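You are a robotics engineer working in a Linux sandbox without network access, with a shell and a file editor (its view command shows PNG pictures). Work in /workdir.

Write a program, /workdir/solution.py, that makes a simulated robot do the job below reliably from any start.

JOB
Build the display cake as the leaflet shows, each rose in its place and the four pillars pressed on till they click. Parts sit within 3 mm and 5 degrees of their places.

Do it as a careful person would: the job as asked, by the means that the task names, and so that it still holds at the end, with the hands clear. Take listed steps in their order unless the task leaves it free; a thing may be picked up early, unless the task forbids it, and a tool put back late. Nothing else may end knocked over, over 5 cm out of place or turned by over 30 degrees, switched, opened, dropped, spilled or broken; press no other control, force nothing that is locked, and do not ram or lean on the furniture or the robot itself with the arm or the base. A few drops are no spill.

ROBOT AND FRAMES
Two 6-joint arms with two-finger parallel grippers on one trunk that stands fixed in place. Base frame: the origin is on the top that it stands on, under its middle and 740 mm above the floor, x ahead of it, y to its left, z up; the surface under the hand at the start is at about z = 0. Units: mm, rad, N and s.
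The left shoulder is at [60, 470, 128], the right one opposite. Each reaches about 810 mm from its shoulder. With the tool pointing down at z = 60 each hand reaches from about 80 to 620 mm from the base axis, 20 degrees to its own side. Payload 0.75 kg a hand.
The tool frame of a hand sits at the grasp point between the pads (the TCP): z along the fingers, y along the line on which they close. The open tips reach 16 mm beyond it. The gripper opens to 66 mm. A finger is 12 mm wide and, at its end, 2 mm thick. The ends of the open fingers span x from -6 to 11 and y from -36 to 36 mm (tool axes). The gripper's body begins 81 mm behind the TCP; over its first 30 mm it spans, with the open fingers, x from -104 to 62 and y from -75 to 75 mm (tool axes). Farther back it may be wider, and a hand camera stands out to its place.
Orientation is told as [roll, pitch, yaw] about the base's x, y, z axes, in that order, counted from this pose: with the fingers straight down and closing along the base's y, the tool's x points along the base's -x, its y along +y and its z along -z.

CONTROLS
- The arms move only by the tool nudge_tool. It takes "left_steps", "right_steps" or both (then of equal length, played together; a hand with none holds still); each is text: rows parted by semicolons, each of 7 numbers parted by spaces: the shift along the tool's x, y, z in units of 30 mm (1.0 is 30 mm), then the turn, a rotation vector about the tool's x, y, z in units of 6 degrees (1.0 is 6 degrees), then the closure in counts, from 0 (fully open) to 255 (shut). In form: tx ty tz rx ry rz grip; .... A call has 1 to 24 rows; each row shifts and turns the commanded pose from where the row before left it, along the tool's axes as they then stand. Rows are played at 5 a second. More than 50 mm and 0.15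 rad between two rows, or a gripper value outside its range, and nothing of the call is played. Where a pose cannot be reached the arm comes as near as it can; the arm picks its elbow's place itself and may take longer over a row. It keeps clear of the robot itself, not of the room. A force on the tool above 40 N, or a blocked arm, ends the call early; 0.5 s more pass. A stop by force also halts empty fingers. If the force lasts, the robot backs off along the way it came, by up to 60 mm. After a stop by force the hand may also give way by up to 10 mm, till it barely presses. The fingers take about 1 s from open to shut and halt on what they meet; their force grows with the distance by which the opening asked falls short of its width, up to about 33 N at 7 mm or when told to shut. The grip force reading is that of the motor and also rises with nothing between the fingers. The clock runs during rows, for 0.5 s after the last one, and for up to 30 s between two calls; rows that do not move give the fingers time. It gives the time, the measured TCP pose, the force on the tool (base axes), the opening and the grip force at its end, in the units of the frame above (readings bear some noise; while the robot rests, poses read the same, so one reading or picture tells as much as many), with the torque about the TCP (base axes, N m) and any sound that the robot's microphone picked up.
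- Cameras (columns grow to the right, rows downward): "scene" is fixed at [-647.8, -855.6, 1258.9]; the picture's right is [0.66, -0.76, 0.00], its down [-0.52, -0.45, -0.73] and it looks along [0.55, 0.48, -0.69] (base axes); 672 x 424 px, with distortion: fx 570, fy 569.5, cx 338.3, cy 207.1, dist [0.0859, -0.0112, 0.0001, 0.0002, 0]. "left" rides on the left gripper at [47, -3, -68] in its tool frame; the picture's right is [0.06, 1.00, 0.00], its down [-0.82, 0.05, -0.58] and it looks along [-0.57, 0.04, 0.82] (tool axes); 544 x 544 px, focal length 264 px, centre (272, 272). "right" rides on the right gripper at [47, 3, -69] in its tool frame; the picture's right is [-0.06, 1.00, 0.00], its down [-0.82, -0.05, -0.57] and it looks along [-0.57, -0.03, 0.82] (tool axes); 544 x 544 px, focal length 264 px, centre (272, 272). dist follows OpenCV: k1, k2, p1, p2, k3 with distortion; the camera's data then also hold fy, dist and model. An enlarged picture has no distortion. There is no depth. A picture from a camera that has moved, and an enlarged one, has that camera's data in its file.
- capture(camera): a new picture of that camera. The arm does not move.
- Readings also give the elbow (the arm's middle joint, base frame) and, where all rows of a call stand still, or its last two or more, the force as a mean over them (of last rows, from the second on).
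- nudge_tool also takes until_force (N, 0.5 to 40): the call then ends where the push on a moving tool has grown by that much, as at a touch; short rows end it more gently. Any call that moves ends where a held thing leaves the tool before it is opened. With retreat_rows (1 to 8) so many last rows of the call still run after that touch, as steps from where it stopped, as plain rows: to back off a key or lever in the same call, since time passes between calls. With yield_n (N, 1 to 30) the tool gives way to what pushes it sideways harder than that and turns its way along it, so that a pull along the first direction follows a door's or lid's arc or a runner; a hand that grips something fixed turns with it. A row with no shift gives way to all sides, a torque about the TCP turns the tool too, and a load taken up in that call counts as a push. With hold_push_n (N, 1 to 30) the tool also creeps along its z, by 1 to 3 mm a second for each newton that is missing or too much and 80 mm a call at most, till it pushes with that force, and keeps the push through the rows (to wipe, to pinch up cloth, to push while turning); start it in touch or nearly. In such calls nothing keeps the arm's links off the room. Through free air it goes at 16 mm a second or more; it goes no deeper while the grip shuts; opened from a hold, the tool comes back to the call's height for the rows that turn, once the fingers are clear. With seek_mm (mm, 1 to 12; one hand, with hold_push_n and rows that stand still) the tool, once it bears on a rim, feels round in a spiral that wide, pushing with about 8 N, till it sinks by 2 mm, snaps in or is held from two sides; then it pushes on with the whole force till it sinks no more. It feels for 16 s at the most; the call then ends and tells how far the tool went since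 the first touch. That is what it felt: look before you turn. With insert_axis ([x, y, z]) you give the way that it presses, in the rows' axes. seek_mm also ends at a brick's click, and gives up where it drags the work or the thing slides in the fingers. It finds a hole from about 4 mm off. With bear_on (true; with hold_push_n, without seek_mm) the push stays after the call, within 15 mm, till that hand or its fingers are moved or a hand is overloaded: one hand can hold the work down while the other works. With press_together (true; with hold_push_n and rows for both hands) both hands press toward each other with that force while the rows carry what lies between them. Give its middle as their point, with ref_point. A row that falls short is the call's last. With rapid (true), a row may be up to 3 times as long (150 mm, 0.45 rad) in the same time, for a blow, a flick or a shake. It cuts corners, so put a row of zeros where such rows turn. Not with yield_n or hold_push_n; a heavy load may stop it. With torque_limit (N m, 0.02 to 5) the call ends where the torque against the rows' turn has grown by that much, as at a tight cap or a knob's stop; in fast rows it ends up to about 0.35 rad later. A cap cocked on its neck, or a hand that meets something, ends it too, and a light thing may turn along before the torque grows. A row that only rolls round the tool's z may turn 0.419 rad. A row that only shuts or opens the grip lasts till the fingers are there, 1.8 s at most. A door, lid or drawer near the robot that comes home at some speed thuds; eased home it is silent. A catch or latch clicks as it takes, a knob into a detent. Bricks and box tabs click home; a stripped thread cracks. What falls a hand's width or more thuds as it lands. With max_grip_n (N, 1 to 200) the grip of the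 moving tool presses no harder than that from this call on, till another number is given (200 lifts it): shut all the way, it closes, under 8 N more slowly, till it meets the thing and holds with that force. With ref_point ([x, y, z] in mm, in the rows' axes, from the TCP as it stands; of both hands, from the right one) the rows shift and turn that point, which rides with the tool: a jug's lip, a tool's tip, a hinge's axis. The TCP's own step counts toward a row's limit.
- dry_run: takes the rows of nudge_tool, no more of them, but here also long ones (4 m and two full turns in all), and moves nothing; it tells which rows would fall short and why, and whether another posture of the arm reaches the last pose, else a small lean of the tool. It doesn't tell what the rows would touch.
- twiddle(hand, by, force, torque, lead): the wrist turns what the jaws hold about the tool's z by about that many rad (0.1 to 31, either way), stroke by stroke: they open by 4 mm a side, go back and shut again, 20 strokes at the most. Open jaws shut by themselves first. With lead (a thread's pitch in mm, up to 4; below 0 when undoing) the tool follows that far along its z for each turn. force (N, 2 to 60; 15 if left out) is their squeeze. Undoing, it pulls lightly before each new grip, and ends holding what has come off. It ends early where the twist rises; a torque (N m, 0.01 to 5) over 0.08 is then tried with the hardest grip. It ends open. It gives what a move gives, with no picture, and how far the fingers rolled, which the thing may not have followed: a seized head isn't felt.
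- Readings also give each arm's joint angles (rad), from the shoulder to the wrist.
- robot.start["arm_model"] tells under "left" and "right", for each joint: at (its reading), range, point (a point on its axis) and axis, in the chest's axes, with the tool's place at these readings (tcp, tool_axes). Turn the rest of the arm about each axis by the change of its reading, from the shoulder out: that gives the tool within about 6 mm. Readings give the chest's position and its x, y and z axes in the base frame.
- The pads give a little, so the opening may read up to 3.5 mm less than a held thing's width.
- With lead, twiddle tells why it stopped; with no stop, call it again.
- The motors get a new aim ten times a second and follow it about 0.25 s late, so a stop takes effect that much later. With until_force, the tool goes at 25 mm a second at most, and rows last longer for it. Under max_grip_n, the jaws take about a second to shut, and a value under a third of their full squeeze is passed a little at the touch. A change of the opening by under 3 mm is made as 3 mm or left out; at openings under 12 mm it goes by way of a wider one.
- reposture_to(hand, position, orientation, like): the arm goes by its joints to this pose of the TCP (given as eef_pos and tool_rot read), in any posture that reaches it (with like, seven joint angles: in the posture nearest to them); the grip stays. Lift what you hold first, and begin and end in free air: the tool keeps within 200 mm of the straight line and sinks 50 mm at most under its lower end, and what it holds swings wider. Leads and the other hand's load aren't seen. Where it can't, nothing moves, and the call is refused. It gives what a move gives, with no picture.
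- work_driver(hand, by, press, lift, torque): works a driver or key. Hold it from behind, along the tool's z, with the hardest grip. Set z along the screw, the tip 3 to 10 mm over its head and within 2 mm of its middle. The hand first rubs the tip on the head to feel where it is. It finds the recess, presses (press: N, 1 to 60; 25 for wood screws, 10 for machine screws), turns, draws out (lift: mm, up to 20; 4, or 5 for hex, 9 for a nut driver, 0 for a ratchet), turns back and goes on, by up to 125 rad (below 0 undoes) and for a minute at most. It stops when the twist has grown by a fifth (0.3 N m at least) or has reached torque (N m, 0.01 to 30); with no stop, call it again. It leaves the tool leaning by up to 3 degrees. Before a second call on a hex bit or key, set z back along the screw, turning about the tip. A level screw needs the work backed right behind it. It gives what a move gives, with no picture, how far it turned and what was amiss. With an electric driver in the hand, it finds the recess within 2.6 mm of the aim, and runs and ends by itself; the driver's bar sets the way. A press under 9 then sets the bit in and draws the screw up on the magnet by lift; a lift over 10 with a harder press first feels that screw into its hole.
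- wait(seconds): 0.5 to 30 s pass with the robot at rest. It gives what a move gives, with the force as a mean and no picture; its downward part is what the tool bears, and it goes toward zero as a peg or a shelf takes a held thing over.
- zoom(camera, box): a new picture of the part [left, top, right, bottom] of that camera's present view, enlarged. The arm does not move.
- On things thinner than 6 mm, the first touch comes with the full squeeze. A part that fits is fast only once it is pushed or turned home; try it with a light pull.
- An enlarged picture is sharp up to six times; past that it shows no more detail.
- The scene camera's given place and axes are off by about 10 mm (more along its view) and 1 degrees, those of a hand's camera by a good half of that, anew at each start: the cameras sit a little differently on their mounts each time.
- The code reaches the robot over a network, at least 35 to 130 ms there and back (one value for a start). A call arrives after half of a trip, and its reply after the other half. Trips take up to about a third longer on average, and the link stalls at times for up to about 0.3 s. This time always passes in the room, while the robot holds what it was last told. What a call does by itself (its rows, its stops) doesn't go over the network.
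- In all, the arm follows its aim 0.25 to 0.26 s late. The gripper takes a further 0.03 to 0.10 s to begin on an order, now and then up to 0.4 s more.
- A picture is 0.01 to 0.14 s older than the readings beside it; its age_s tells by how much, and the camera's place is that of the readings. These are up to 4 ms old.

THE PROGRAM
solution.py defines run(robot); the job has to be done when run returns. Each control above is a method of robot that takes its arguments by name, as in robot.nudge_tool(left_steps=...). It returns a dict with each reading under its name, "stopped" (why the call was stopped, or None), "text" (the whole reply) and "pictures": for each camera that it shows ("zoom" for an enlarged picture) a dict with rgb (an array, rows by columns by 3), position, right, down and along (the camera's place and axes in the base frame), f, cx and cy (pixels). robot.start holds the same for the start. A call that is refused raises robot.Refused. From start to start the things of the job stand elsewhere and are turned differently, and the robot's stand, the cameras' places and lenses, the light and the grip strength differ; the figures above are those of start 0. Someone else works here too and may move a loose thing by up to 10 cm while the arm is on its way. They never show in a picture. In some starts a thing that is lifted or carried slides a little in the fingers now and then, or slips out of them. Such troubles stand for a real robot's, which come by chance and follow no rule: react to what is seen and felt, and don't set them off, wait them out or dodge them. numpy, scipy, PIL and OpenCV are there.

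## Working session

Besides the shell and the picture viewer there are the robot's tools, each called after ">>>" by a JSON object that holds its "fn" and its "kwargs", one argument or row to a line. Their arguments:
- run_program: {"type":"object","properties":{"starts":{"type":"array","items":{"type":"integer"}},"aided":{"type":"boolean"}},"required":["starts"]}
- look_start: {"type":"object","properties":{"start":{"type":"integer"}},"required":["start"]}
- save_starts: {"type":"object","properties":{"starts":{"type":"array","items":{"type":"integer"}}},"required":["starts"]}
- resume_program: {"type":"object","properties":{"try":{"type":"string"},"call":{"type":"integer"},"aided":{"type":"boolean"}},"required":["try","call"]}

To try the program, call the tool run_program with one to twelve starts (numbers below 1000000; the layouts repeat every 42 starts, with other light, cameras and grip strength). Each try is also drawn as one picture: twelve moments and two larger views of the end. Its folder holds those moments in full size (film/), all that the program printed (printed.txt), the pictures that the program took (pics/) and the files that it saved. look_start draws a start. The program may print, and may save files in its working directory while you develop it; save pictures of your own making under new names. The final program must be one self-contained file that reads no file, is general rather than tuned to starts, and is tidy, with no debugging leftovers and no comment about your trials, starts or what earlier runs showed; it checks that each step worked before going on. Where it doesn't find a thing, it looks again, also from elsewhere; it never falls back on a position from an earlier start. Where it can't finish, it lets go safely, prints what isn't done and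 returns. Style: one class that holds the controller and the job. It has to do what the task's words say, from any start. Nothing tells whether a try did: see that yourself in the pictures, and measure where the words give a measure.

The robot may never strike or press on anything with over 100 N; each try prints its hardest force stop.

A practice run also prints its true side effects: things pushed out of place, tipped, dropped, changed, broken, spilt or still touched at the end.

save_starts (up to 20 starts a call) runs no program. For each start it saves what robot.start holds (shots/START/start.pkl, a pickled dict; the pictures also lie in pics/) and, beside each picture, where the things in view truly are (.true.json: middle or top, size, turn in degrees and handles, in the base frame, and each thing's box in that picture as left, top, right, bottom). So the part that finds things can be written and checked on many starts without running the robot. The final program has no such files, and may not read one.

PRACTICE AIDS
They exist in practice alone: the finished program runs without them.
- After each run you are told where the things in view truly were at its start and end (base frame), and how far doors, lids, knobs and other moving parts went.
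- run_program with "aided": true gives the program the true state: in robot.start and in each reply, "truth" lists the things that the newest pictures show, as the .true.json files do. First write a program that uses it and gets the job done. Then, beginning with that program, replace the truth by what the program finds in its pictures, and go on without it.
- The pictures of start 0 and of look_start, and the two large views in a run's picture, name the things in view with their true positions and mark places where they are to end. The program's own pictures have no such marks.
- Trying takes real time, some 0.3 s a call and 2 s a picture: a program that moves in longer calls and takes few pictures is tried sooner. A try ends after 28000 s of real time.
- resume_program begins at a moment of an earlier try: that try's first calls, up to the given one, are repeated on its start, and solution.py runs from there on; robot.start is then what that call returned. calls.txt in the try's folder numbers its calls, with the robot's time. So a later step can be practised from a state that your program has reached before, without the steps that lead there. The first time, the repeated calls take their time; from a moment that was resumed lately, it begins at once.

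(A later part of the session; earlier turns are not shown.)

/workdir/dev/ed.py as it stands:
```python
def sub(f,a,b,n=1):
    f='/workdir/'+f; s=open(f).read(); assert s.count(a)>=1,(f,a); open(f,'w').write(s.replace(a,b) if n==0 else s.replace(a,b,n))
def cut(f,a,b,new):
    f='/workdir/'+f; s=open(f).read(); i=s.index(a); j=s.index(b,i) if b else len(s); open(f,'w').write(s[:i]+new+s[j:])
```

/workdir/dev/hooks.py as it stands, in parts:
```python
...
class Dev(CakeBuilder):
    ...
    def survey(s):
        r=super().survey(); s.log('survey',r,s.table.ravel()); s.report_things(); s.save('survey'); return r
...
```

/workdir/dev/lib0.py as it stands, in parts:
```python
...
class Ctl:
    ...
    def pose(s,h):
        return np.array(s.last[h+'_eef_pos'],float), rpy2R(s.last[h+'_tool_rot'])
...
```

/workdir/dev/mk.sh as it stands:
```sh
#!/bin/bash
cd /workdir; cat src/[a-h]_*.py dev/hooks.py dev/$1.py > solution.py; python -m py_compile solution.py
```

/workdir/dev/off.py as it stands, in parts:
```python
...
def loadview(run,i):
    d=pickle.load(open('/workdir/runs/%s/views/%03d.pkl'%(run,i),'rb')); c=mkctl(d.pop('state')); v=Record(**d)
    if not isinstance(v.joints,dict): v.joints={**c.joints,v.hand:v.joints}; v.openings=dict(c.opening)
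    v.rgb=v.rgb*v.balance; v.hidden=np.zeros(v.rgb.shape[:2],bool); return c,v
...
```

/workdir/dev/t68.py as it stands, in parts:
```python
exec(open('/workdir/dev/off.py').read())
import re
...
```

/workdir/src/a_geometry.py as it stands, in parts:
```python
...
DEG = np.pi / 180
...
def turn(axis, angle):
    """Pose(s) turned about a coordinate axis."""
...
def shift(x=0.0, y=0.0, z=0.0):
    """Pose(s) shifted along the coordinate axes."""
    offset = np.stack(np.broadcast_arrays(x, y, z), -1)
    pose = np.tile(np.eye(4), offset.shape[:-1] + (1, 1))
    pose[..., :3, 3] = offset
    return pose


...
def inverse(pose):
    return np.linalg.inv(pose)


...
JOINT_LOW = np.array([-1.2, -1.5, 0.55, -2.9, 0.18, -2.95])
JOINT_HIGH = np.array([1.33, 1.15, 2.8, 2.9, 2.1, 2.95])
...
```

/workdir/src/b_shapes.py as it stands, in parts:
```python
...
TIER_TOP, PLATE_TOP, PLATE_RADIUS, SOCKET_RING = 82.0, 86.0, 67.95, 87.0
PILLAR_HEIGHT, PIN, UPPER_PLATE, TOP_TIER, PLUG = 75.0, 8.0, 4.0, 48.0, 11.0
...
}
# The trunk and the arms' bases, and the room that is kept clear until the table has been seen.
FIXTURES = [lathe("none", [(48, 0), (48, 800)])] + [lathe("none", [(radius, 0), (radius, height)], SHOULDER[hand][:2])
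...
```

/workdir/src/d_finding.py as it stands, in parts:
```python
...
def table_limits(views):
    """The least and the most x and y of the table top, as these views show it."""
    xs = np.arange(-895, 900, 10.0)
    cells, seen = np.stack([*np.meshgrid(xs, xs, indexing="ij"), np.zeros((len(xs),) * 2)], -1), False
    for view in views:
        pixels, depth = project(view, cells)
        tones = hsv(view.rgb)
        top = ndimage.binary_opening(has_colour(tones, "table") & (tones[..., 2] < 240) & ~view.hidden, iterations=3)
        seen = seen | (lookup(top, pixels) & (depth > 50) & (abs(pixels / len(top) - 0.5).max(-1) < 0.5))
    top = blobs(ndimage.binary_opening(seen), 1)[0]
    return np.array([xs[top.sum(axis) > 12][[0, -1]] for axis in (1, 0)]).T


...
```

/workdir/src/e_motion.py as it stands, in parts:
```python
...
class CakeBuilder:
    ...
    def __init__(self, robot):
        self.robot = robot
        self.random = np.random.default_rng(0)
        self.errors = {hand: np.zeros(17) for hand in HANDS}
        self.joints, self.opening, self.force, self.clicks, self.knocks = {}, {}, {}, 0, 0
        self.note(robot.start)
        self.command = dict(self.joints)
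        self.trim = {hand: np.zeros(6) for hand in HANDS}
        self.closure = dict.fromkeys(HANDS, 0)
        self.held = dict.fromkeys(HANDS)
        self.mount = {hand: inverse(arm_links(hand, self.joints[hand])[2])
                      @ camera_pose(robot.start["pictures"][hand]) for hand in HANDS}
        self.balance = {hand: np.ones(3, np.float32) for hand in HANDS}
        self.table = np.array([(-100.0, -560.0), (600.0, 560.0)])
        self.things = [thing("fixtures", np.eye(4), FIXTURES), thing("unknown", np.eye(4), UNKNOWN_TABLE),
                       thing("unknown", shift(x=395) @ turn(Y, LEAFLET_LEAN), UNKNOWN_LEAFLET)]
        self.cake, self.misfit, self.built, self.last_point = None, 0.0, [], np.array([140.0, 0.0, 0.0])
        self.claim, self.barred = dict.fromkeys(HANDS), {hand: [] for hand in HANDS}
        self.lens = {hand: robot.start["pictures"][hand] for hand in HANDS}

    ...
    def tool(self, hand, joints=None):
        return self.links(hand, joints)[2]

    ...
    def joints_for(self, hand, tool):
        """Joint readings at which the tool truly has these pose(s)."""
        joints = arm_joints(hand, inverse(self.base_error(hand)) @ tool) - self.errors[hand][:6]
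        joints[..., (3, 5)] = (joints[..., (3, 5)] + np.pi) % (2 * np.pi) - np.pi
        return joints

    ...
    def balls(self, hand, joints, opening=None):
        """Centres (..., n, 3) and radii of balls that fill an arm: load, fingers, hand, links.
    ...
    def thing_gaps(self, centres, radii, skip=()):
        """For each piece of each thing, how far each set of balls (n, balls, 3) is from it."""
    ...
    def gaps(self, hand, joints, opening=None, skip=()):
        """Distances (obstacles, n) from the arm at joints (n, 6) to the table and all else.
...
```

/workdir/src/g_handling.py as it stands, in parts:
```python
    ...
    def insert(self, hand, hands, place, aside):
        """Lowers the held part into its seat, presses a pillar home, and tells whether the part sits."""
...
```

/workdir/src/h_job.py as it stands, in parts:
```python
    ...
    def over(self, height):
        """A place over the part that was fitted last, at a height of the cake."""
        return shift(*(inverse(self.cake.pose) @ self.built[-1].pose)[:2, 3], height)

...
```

View /workdir/v/a.png

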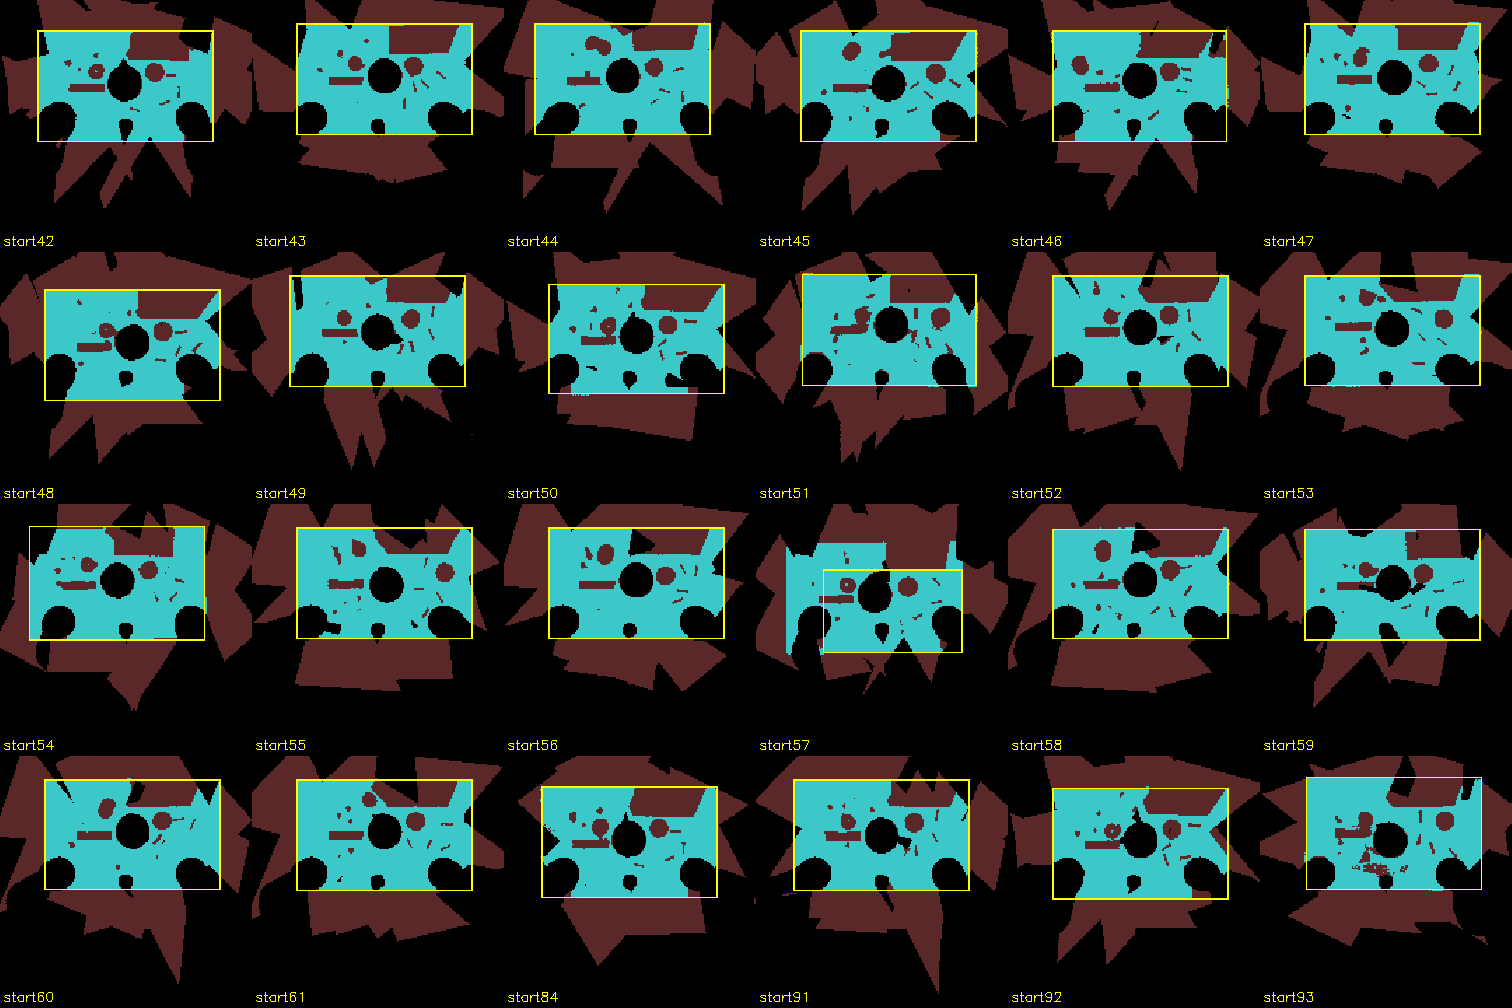

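```bash
cd /workdir; python - <<'E'
import sys; sys.path.insert(0,'/workdir/dev')
from ed import *
sub('src/d_finding.py',"""    cells, seen = np.stack([*np.meshgrid(xs, xs, indexing="ij"), np.zeros((len(xs),) * 2)], -1), False
""","""    cells = np.stack([*np.meshgrid(xs, xs, indexing="ij"), np.zeros((len(xs),) * 2)], -1)
    seen = np.all((cells[..., :2] > WORK_AREA[0]) & (cells[..., :2] < WORK_AREA[1]), -1)
""")
sub('src/d_finding.py','''"""The least and the most x and y of the table top, as these views show it."""''','''"""The least and the most x and y of the table top: the work area and all that these views show next to it."""''')
sub('src/e_motion.py',"self.table = np.array([(-100.0, -560.0), (600.0, 560.0)])","self.table = WORK_AREA")
sub('src/b_shapes.py',"# The trunk and the arms' bases, and","WORK_AREA = np.array([(-50.0, -560.0), (600.0, 560.0)])\n# The trunk and the arms' bases, and")
E
python dev/t68.py 028_start57 028_start93 028_start54; grep -B8 -A12 'GIVE UP' runs/028_start54/log.txt | cut -c1-250; echo; grep -B12 -A22 'thud' runs/028_start91/log.txt | cut -c1-190
```

```text
028_start57 [-165. -575.  615.  675.]
028_start93 [ -55. -685.  745.  565.]
028_start54 [ -75. -565.  735.  685.]
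[130 263 v38] inspect [331.8 472.8  43.9] tilt 179.8 az 174 head -179.4 
[132 266 v38] plan ('left', False, 37.0, 53.0, 5.67, 'grip', '[ 0.   6.4 22.6] tilt 45.0 az -90 head -90.0', 'target', '[221.4 370.   20.7] tilt 90.0 az -100 head -10.0') 
[145 284 v39] pick (True, 36.0, 6.9) 
[145 284 v39] > put_down [221.4 370.   20.7] tilt 90.0 az -100 head -10.0
[147 285 v40] in hand True 0.95 moved [ 0.4 -0.3 -0.2 -0.2  0.1  0.3] open 36.0
[152 298 v41] in hand True 0.93 moved [ 0.1  0.4  0.5  1.5 -0.3 -0.1] open 36.0
[153 300 v41] NOTE None ["left hand out of reach, approached as far as the arm can: row 3 (row 3: the arm would meet the robot's body; short by 5.0 mm and 0.0 rad)"]
[153 300 v41] put_down None 
[153 300 v41] GIVE UP left 36.0
[153 300 v41] > put_down [148.2 144.7  20.7] tilt 90.0 az -140 head -50.0
[155 301 v42] in hand True 0.91 moved [-0.   0.1  0.1  0.3  0.1 -0.3] open 36.0
[159 309 v43] in hand True 0.95 moved [-0.   0.1  0.   0.2  0.  -0.5] open 36.0
[166 315 v43] lower (-0.3, array([ 0.3, -0.3,  0.6, -0. ,  0. ,  0. ]), array([ 0.8, -0.9,  1.4])) 
[168 318 v43] put_down None 
[176 331 v45]   found red rose [143.7 151.2  19. ] tilt 90.1 az -140 head 55.3
[176 331 v45] inspect [143.7 151.2  19. ] tilt 90.1 az -140 head 55.3 
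[178 334 v45] plan ('left', False, 37.0, 53.0, 5.05, 'grip', '[-8.7  0.  26.7] tilt 75.0 az 0 head 0.0', 'target', '[187.  331.3  20.7] tilt 90.0 az -60 head -69.8') 
[188 346 v46] pick (True, 36.0, 6.3) 
[188 346 v46] > put_down [187.  331.3  20.7] tilt 90.0 az -60 head -69.8
[190 348 v47] in hand True 0.99 moved [ 0.3 -1.   0.2 -0.5 -0.3  0.3] open 36.0
[194 355 v48] in hand True 1.00 moved [ 0.1 -0.1  0.1 -0.2 -0.  -0. ] open 36.0

[108 200 v31]    white rose [509. 361.  18.] [509.1 361.2  -0. ] tilt 0.1 az 158 head 0.5
[108 200 v31] SAVED survey
[114 235 v33] read_leaflet ['pink rose', 'yellow rose', 'white rose'] 
[114 235 v33] SAVED step1
[114 235 v33] ===== red rose
[137 282 v39]   found yellow rose [520.2 257.3  -0. ] tilt 0.0 az 45 head 1.1
[144 295 v41]   found top tier [424.2 238.9   0. ] tilt 0.5 az 112 head -3.3
[144 295 v41] inspect [424.2 238.9   0. ] tilt 0.5 az 112 head -3.3 
[152 307 v43]   found pink rose [593.7 191.7   0.5] tilt 0.3 az 39 head 4.8
[152 307 v43] inspect [593.7 191.7   0.5] tilt 0.3 az 39 head 4.8 
[160 317 v45]   found yellow rose [521.  259.2   0.4] tilt 0.3 az -101 head 6.9
[160 317 v45] inspect [521.  259.2   0.4] tilt 0.3 az -101 head 6.9 
[161 320 v45] NOTE None ['heard: thud']
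[168 329 v47]   found red rose [246.5 265.3  19.5] tilt 90.0 az -66 head 102.2
[168 329 v47] inspect [246.5 265.3  19.5] tilt 90.0 az -66 head 102.2 
[170 333 v47] plan ('left', False, 37.0, 53.0, 3.61, 'grip', '[-9.  0. 29.] tilt 90.0 az 0 head 180.0', 'target', '[414.9 392.3  20.7] tilt 90.0 az 100 head 100.0') 
[180 346 v48] pick (True, 35.6, 5.0) 
[180 346 v48] > put_down [414.9 392.3  20.7] tilt 90.0 az 100 head 100.0
[182 348 v49] in hand True 0.99 moved [ 1.1 -0.7 -0.  -0.2 -0.5  0.1] open 35.6
[188 361 v50] in hand True 0.99 moved [ 0.2  0.   0.1 -0.   0.1 -0.3] open 35.6
[194 366 v50] lower (0.6, array([-0.6,  0.1,  0.8, -0.2,  0.1,  0.2]), array([-3.5, -0.1, -0.1])) 
[196 369 v50] put_down None 
[202 378 v52]   lost white rose [508.7 361.7  -0. ] tilt 0.2 az 161 head 3.3
[202 378 v52]   lost yellow rose [521.  258.3   0.3] tilt 0.1 az -95 head 4.1
[202 378 v52]   found red rose [412.8 392.7  19.8] tilt 90.7 az 100 head -81.4
[202 378 v52]   found yellow rose [560.  200.2  15.8] tilt 90.0 az 124 head 133.2
[202 378 v52]   found white rose [537.  415.2   1.8] tilt 55.4 az 38 head 37.6
[202 378 v52] inspect [412.8 392.7  19.8] tilt 90.7 az 100 head -81.4 
[208 392 v54]   found yellow rose [520.6 259.1  -0. ] tilt 0.0 az -125 head 1.3
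[208 392 v54] inspect None 
[214 401 v56]   found white rose [536.7 415.2   1. ] tilt 56.1 az 36 head 35.8
[214 401 v56] inspect [536.7 415.2   1. ] tilt 56.1 az 36 head 35.8 
[216 405 v56] plan ('left', True, 37.0, 53.0, 2.02, 'grip', '[-5.4  0.  39.5] tilt 130.0 az 0 head 180.0', 'target', '[325.8  -1.   70. ] tilt 0.0 az -153 head -132.0') 
[228 423 v57] pick (True, 35.2, 4.9) 
[230 424 v58] in hand True 0.96 moved [ 1.6  0.7 -0.2 -0.1 -0.4 -0.6] open 35.2
```

```bash
cd /workdir; grep -B4 -A22 'pick (False' runs/028_start92/log.txt | cut -c1-200; echo; sed -n '/===== top tier/,$p' runs/028_start59/log.txt | cut -c1-170 | grep -v 'in hand'
```

```text
[591 795 v131] ===== pillar
[601 813 v133]   found pillar [ 268.4 -263.3   12.8] tilt 91.2 az 128 head -49.1
[601 813 v133] inspect [ 268.4 -263.3   12.8] tilt 91.2 az 128 head -49.1 
[603 817 v133] plan ('right', False, 17.0, 33.0, 2.7, 'grip', '[-13.   0.  36.] tilt 90.0 az 0 head 180.0', 'target', '[ 272.1 -370.2   12.6] tilt 91.0 az -60 head 120.0') 
[609 822 v134] pick (False, 32.7, 0.0) 
[616 833 v136]   lost pillar [ 268.4 -263.3   12.8] tilt 91.2 az 128 head -49.1
[616 833 v136]   found pillar [ 126.2 -242.5   13.1] tilt 91.0 az 20 head -160.3
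[616 833 v136] spot_near pillar 2 3 [('[ 209.8 -215.8   21.6] tilt 84.6 az -159 head -116.4', np.float64(0.62))] 2s
[616 833 v136] inspect [ 126.2 -242.5   13.1] tilt 91.0 az 20 head -160.3 
[622 843 v138] spot_near pillar 2 3 [('[ 195.5 -216.4    7.1] tilt 71.9 az -155 head -156.6', np.float64(0.69)), ('[ 194.4 -217.9   10.4] tilt 74.3 az -156 head -119.3', np.float64(0.67))] 2s
[622 843 v138] inspect [ 126.3 -242.7   13.1] tilt 91.4 az 20 head -154.7 
[625 849 v139]   found pillar [ 251.4 -319.6   12.4] tilt 91.2 az 116 head -64.8
[627 854 v139] plan ('right', False, 17.0, 33.0, 2.97, 'grip', '[-13.   0.  36.] tilt 90.0 az 0 head 180.0', 'target', '[ 213.6 -387.2   12.6] tilt 91.0 az -20 head 160.0') 
[639 867 v140] pick (True, 15.0, 31.3) 
[639 867 v140] > put_down [ 213.6 -387.2   12.6] tilt 91.0 az -20 head 160.0
[641 868 v141] in hand True 0.99 moved [-0.5  1.2  0.3  0.5  0.2  0.2] open 15.0
[645 875 v142] in hand True 0.97 moved [ 0.1 -0.   0.  -0.1 -0.  -0.1] open 15.0
[652 881 v142] lower (0.3, array([-0.3, -0.3,  0.5,  0. , -0.3,  0. ]), array([-6.7, -2.5, 10.9])) 
[654 883 v142] put_down None 
[660 891 v144]   found pillar [ 215.4 -383.5   12. ] tilt 91.0 az -21 head 155.1
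[660 891 v144] inspect [ 215.4 -383.5   12. ] tilt 91.0 az -21 head 155.1 
[662 892 v144] plan ('right', True, 17.0, 33.0, 1.58, 'grip', '[-7.7  0.  49.4] tilt 130.0 az 0 head 180.0', 'target', '[328.9 -90.3  86. ] tilt 0.0 az 88 head 74.5') 
[672 905 v145] pick (True, 14.7, 31.1) 
[674 906 v146] in hand True 0.96 moved [-0.4 -0.1 -0.3  0.6  0.7 -3.6] open 14.7
[674 906 v146] turn changed 150
[679 918 v147] in hand True 0.83 moved [ 0.3 -0.3 -0.  -0.3 -0.6 -0.2] open 14.7
[684 926 v150] over cake q=0.88 at [ 1.9 -2.7 41.7] lean [-0.6  0. ] head 149.2 surprise [ 0.1 -0.3 -0.3 -0.5  0.2 -0.1] cake moved [0.3 0.  0. ]

[863 1128 v191] ===== top tier
[871 1141 v193]   found top tier [426.4 140.5  -0.4] tilt 0.6 az -156 head -10.4
[871 1141 v193] inspect [426.4 140.5  -0.4] tilt 0.6 az -156 head -10.4 
[873 1143 v193] plan ('left', True, 40.0, 56.0, 0.8, 'grip', '[13.4 27.5 52.5] tilt 155.0 az -30 head 150.0', 'target', '[328.8 -56.2 165. ] tilt 0.0 az 33 head -15.5') 
[884 1158 v194] pick (True, 36.1, 5.9) 
[886 1159 v195] turn changed None
[886 1159 v195] fit_part None 
[886 1159 v195] GIVE UP left 36.1
[886 1159 v195] > put_down [453.4 160.6   0. ] tilt 0.0 az 0 head 0.0
[897 1168 v197] lower (0.8, array([ 0.9, -0.1,  0.8, -0.3, -0.1, -0.3]), array([ 0.7, -0.9,  0. ])) 
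[899 1171 v197] put_down None 
[905 1180 v199]   found top tier [455.8 159.9  -0.6] tilt 0.5 az 87 head -1.2
[905 1180 v199] inspect [455.8 159.9  -0.6] tilt 0.5 az 87 head -1.2 
[907 1182 v199] plan ('left', True, 40.0, 56.0, 0.84, 'grip', '[-23.1 -20.1  52.5] tilt 155.0 az -45 head 135.0', 'target', '[328.8 -56.2 165. ] tilt 0.0 az -90 head -45.
[918 1196 v200] pick (True, 37.7, 4.8) 
[920 1197 v201] turn changed -45
[930 1214 v205] over cake q=0.84 at [ 0.9  1.6 54.4] lean [-0.5  0.4] head -44.8 surprise [ 0.1 -0.1  0.1  0.2  0.  -0.1] cake moved [ 0.1 -0.3 -0. ]
[930 1214 v205] watch ('left', 'right') 
[936 1219 v207] over cake q=0.83 at [-0.4 -0.5 33.7] lean [-0.1 -0.1] head -44.9 surprise [ 0.1 -0.5 -0.3  0.1 -0.   0.1] cake moved [ 0.  -0.  -0.1]
[944 1226 v209] over cake q=0.85 at [ 0.3 -0.2 26.9] lean [0.1 0.2] head -44.6 surprise [ 0.1  0.1 -0.1 -0.  -0.1  0.5] cake moved [ 0.1 -0.3  0. ]
[956 1237 v209] lower (3.0, array([-0.7,  0.3,  3. ,  0. , -0. , -0.3]), array([-3.2,  7.7, -5.5])) 
[959 1238 v211] over cake q=0.85 at [-0.1  0.3  3.7] lean [0.4 0.1] head -45.4 surprise [-0.2 -0.2  0.4 -0.3  0.4 -0.2] cake moved [-0.3  0.1 -0. ]
[959 1238 v211] insert False 
[963 1242 v213] over cake q=0.82 at [-0.2 -0.8 35.9] lean [-0.3  0.8] head -43.2 surprise [ 0.6  0.1 -0.5  0.1 -0.8  2.4] cake moved [ 0.1 -0.  -0. ]
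[971 1249 v215] over cake q=0.85 at [-0.6  0.2 26.9] lean [0.2 0.1] head -46.2 surprise [-0.6  0.   0.3 -0.2  0.2 -1.6] cake moved [ 0.1  0.3 -0. ]
[983 1260 v215] lower (0.2, array([-0.2,  0.1,  0.2, -0.1, -0.2, -0.3]), array([ 5. , -9.1,  3.4])) 
[986 1262 v217] over cake q=0.81 at [-0.7  1.1  0.4] lean [ 0.2 -0. ] head -46.8 surprise [ 0.1  0.1  0.2 -0.1  0.  -1.3] cake moved [-0.  0.  0.]
[986 1262 v217] insert True 
[986 1262 v217] fit_part ('left', 'right') 
[991 1266 v219] over cake q=0.86 at [-0.6  1.3  0.4] lean [0.2 0. ] head -46.3 surprise [-0.1  0.3  0.  -0.  -0.   0.5] cake moved [-0.  0.  0.]
[991 1266 v219] add top tier True
[991 1266 v219] SAVED step11
[991 1266 v219] ===== topper
[1000 1286 v221]   found topper [278.3 446.3   0.4] tilt 0.2 az -77 head 36.4
[1000 1286 v221] inspect [278.3 446.3   0.4] tilt 0.2 az -77 head 36.4 
[1002 1288 v221] plan ('left', True, 12.0, 28.0, 0.82, 'grip', '[-0.  -4.2 49.2] tilt 135.0 az 90 head -90.0', 'target', '[328.5 -55.2 202. ] tilt 0.0 az -89 head 179.3')
[1012 1302 v222] pick (True, 11.2, 12.3) 
[1014 1303 v223] turn changed 180
[1014 1303 v223] travel failed left [328.46 -51.07 288.69]
[1014 1303 v223] travel failed left [328.46 -51.07 274.69]
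[1014 1303 v223] travel failed left [328.46 -51.07 288.69]
[1025 1343 v227] over cake q=1.00 at [-3.9  3.1 21.2] lean [ 1.  -0.6] head -178.6 surprise [ 0.   0.9  0.4  0.8 -0.4  1.2] cake moved [-0.1 -0.8  0. ]
[1025 1343 v227] watch ('left', 'right') 
[1030 1347 v229] over cake q=0.98 at [ 0.3 -0.3 23.7] lean [-0.  0.] head -179.3 surprise [-0.1  0.5  0.1  0.  -0.2  0.6] cake moved [-0.  -0.2  0. ]
[1035 1351 v231] over cake q=0.98 at [ 0.4  0.2 14.6] lean [-0.1 -0. ] head 179.8 surprise [ 0.2 -0.2 -0.2 -0.   0.1 -0.2] cake moved [-0.2 -0.1  0. ]
[1040 1356 v231] lower (0.2, array([ 0.4,  0.6,  0.2,  0.1, -0.1,  0.5]), array([-0.5,  0.5,  0.5])) 
[1043 1358 v233] over cake q=0.76 at [-0.2  0.3  0.5] lean [-0.3  0.1] head 179.8 surprise [-0.1 -0.6  0.1  0.2  0.2 -0.6] cake moved [-0.1  0.2  0. ]
[1043 1358 v233] insert True 
[1043 1358 v233] fit_part ('left', 'right') (21s cpu)
[1048 1362 v235] over cake q=0.87 at [-0.2  0.4  0.3] lean [0.1 0.3] head 178.9 surprise [ 0.1  0.4 -0.2  0.2 -0.4 -0.9] cake moved [ 0.  -0.5 -0. ]
[1048 1362 v235] add topper True
[1052 1371 v235] real time 1316.407814502716 cpu 127.925954456
[1052 1371 v235] SAVED end
```

```bash
cd /workdir; cat > dev/t69.py <<'E'
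exec(open('/workdir/dev/off.py').read())
for run,view,call,kind in (('028_start91',44,161,'white rose'),('027_start49',79,295,'pink rose')):
    c,v=loadview(run,view); T=pickle.load(open('runs/%s/trace.pkl'%run,'rb'))
    sv=pickle.load(open('runs/%s/survey.pkl'%run,'rb'))[0]; it=[t for t in sv['things'] if t.kind==kind]
    c.things=it
    for n,cmd,j,rep in T:
        if call-3<=n<=call+1:
            if n>call-3:
                line=np.linspace(last['left'],j['left'],30); ce,ra=c.balls('left',line)
                print(run,n,np.round(c.tool('left',j['left'])[:3,3]),'gap',np.min(c.thing_gaps(ce,ra),initial=99),'lowest',(ce[...,2]-ra).min().round(),rep['left_contact_force'])
            last=j
for run,view in (('028_start59',194),('027_start51',193)):
    c,v=loadview(run,view); c2,_=loadview(run,view+1); held=c2.held['left']; print(run,'held',np.round(held.pose,2)[:3].ravel())
    place=c.over(PLATE_TOP + PILLAR_HEIGHT + UPPER_PLATE); places=place@turn(Z,np.arange(0,360,15)*DEG); tools=c.cake.pose@places@inverse(held.pose)
    for lift in (0,36):
        J=c.joints_for('left',shift(z=lift)@tools); room=np.minimum(J-JOINT_LOW,JOINT_HIGH-J)
        g=c.gaps('left',J,opening=56)
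        for k in range(24):
            if room[k].min()>-0.15: print(lift,k*15,'room %.2f j%d'%(room[k].min(),room[k].argmin()),'gap %.1f'%g[:,k].min(),g[:,k].argmin(),len(g))
E
python dev/t69.py
```

```text
028_start91 159 [517. 340. 101.] gap 99.0 lowest 76.0 [0.7, 0.3, 1.7]
028_start91 161 [516. 338. 125.] gap 99.0 lowest 76.0 [-4.2, 1.3, -1.2]
028_start91 162 [237. 250. 134.] gap 99.0 lowest 100.0 [2.8, -2.7, -0.1]
027_start49 293 [588. 192.  97.] gap 99.0 lowest 78.0 [0.5, -0.7, 0.9]
027_start49 294 [587. 192.  90.] gap 99.0 lowest 70.0 [-0.8, -0.2, 1.4]
027_start49 295 [587. 192.  88.] gap 99.0 lowest 69.0 [-2.4, 1.2, 0.0]
028_start59 held [ -0.82   0.46  -0.34  18.81   0.51   0.86  -0.07 -27.96   0.26  -0.23  -0.94  50.71]
0 0 room 0.22 j0 gap 13.3 20 26
0 15 room 0.18 j0 gap 13.3 20 26
0 30 room 0.10 j2 gap 13.3 20 26
0 45 room -0.15 j2 gap 13.3 20 26
0 330 room 0.09 j2 gap 13.3 20 26
0 345 room 0.20 j2 gap 13.3 20 26
36 0 room -0.03 j2 gap 30.0 2 17
36 15 room -0.08 j2 gap 30.0 2 17
36 345 room -0.09 j2 gap 30.0 2 17
027_start51 held [ -0.64   0.61  -0.48  24.97   0.7    0.71  -0.04 -28.36   0.31  -0.36  -0.88  48.68]
0 0 room 0.14 j2 gap 13.5 17 23
0 15 room 0.15 j2 gap 13.5 17 23
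0 30 room 0.05 j2 gap 13.5 17 23
0 345 room 0.01 j2 gap 13.5 17 23
```

```bash
cd /workdir; dev/mk.sh x6
```

```text
(no output)
```

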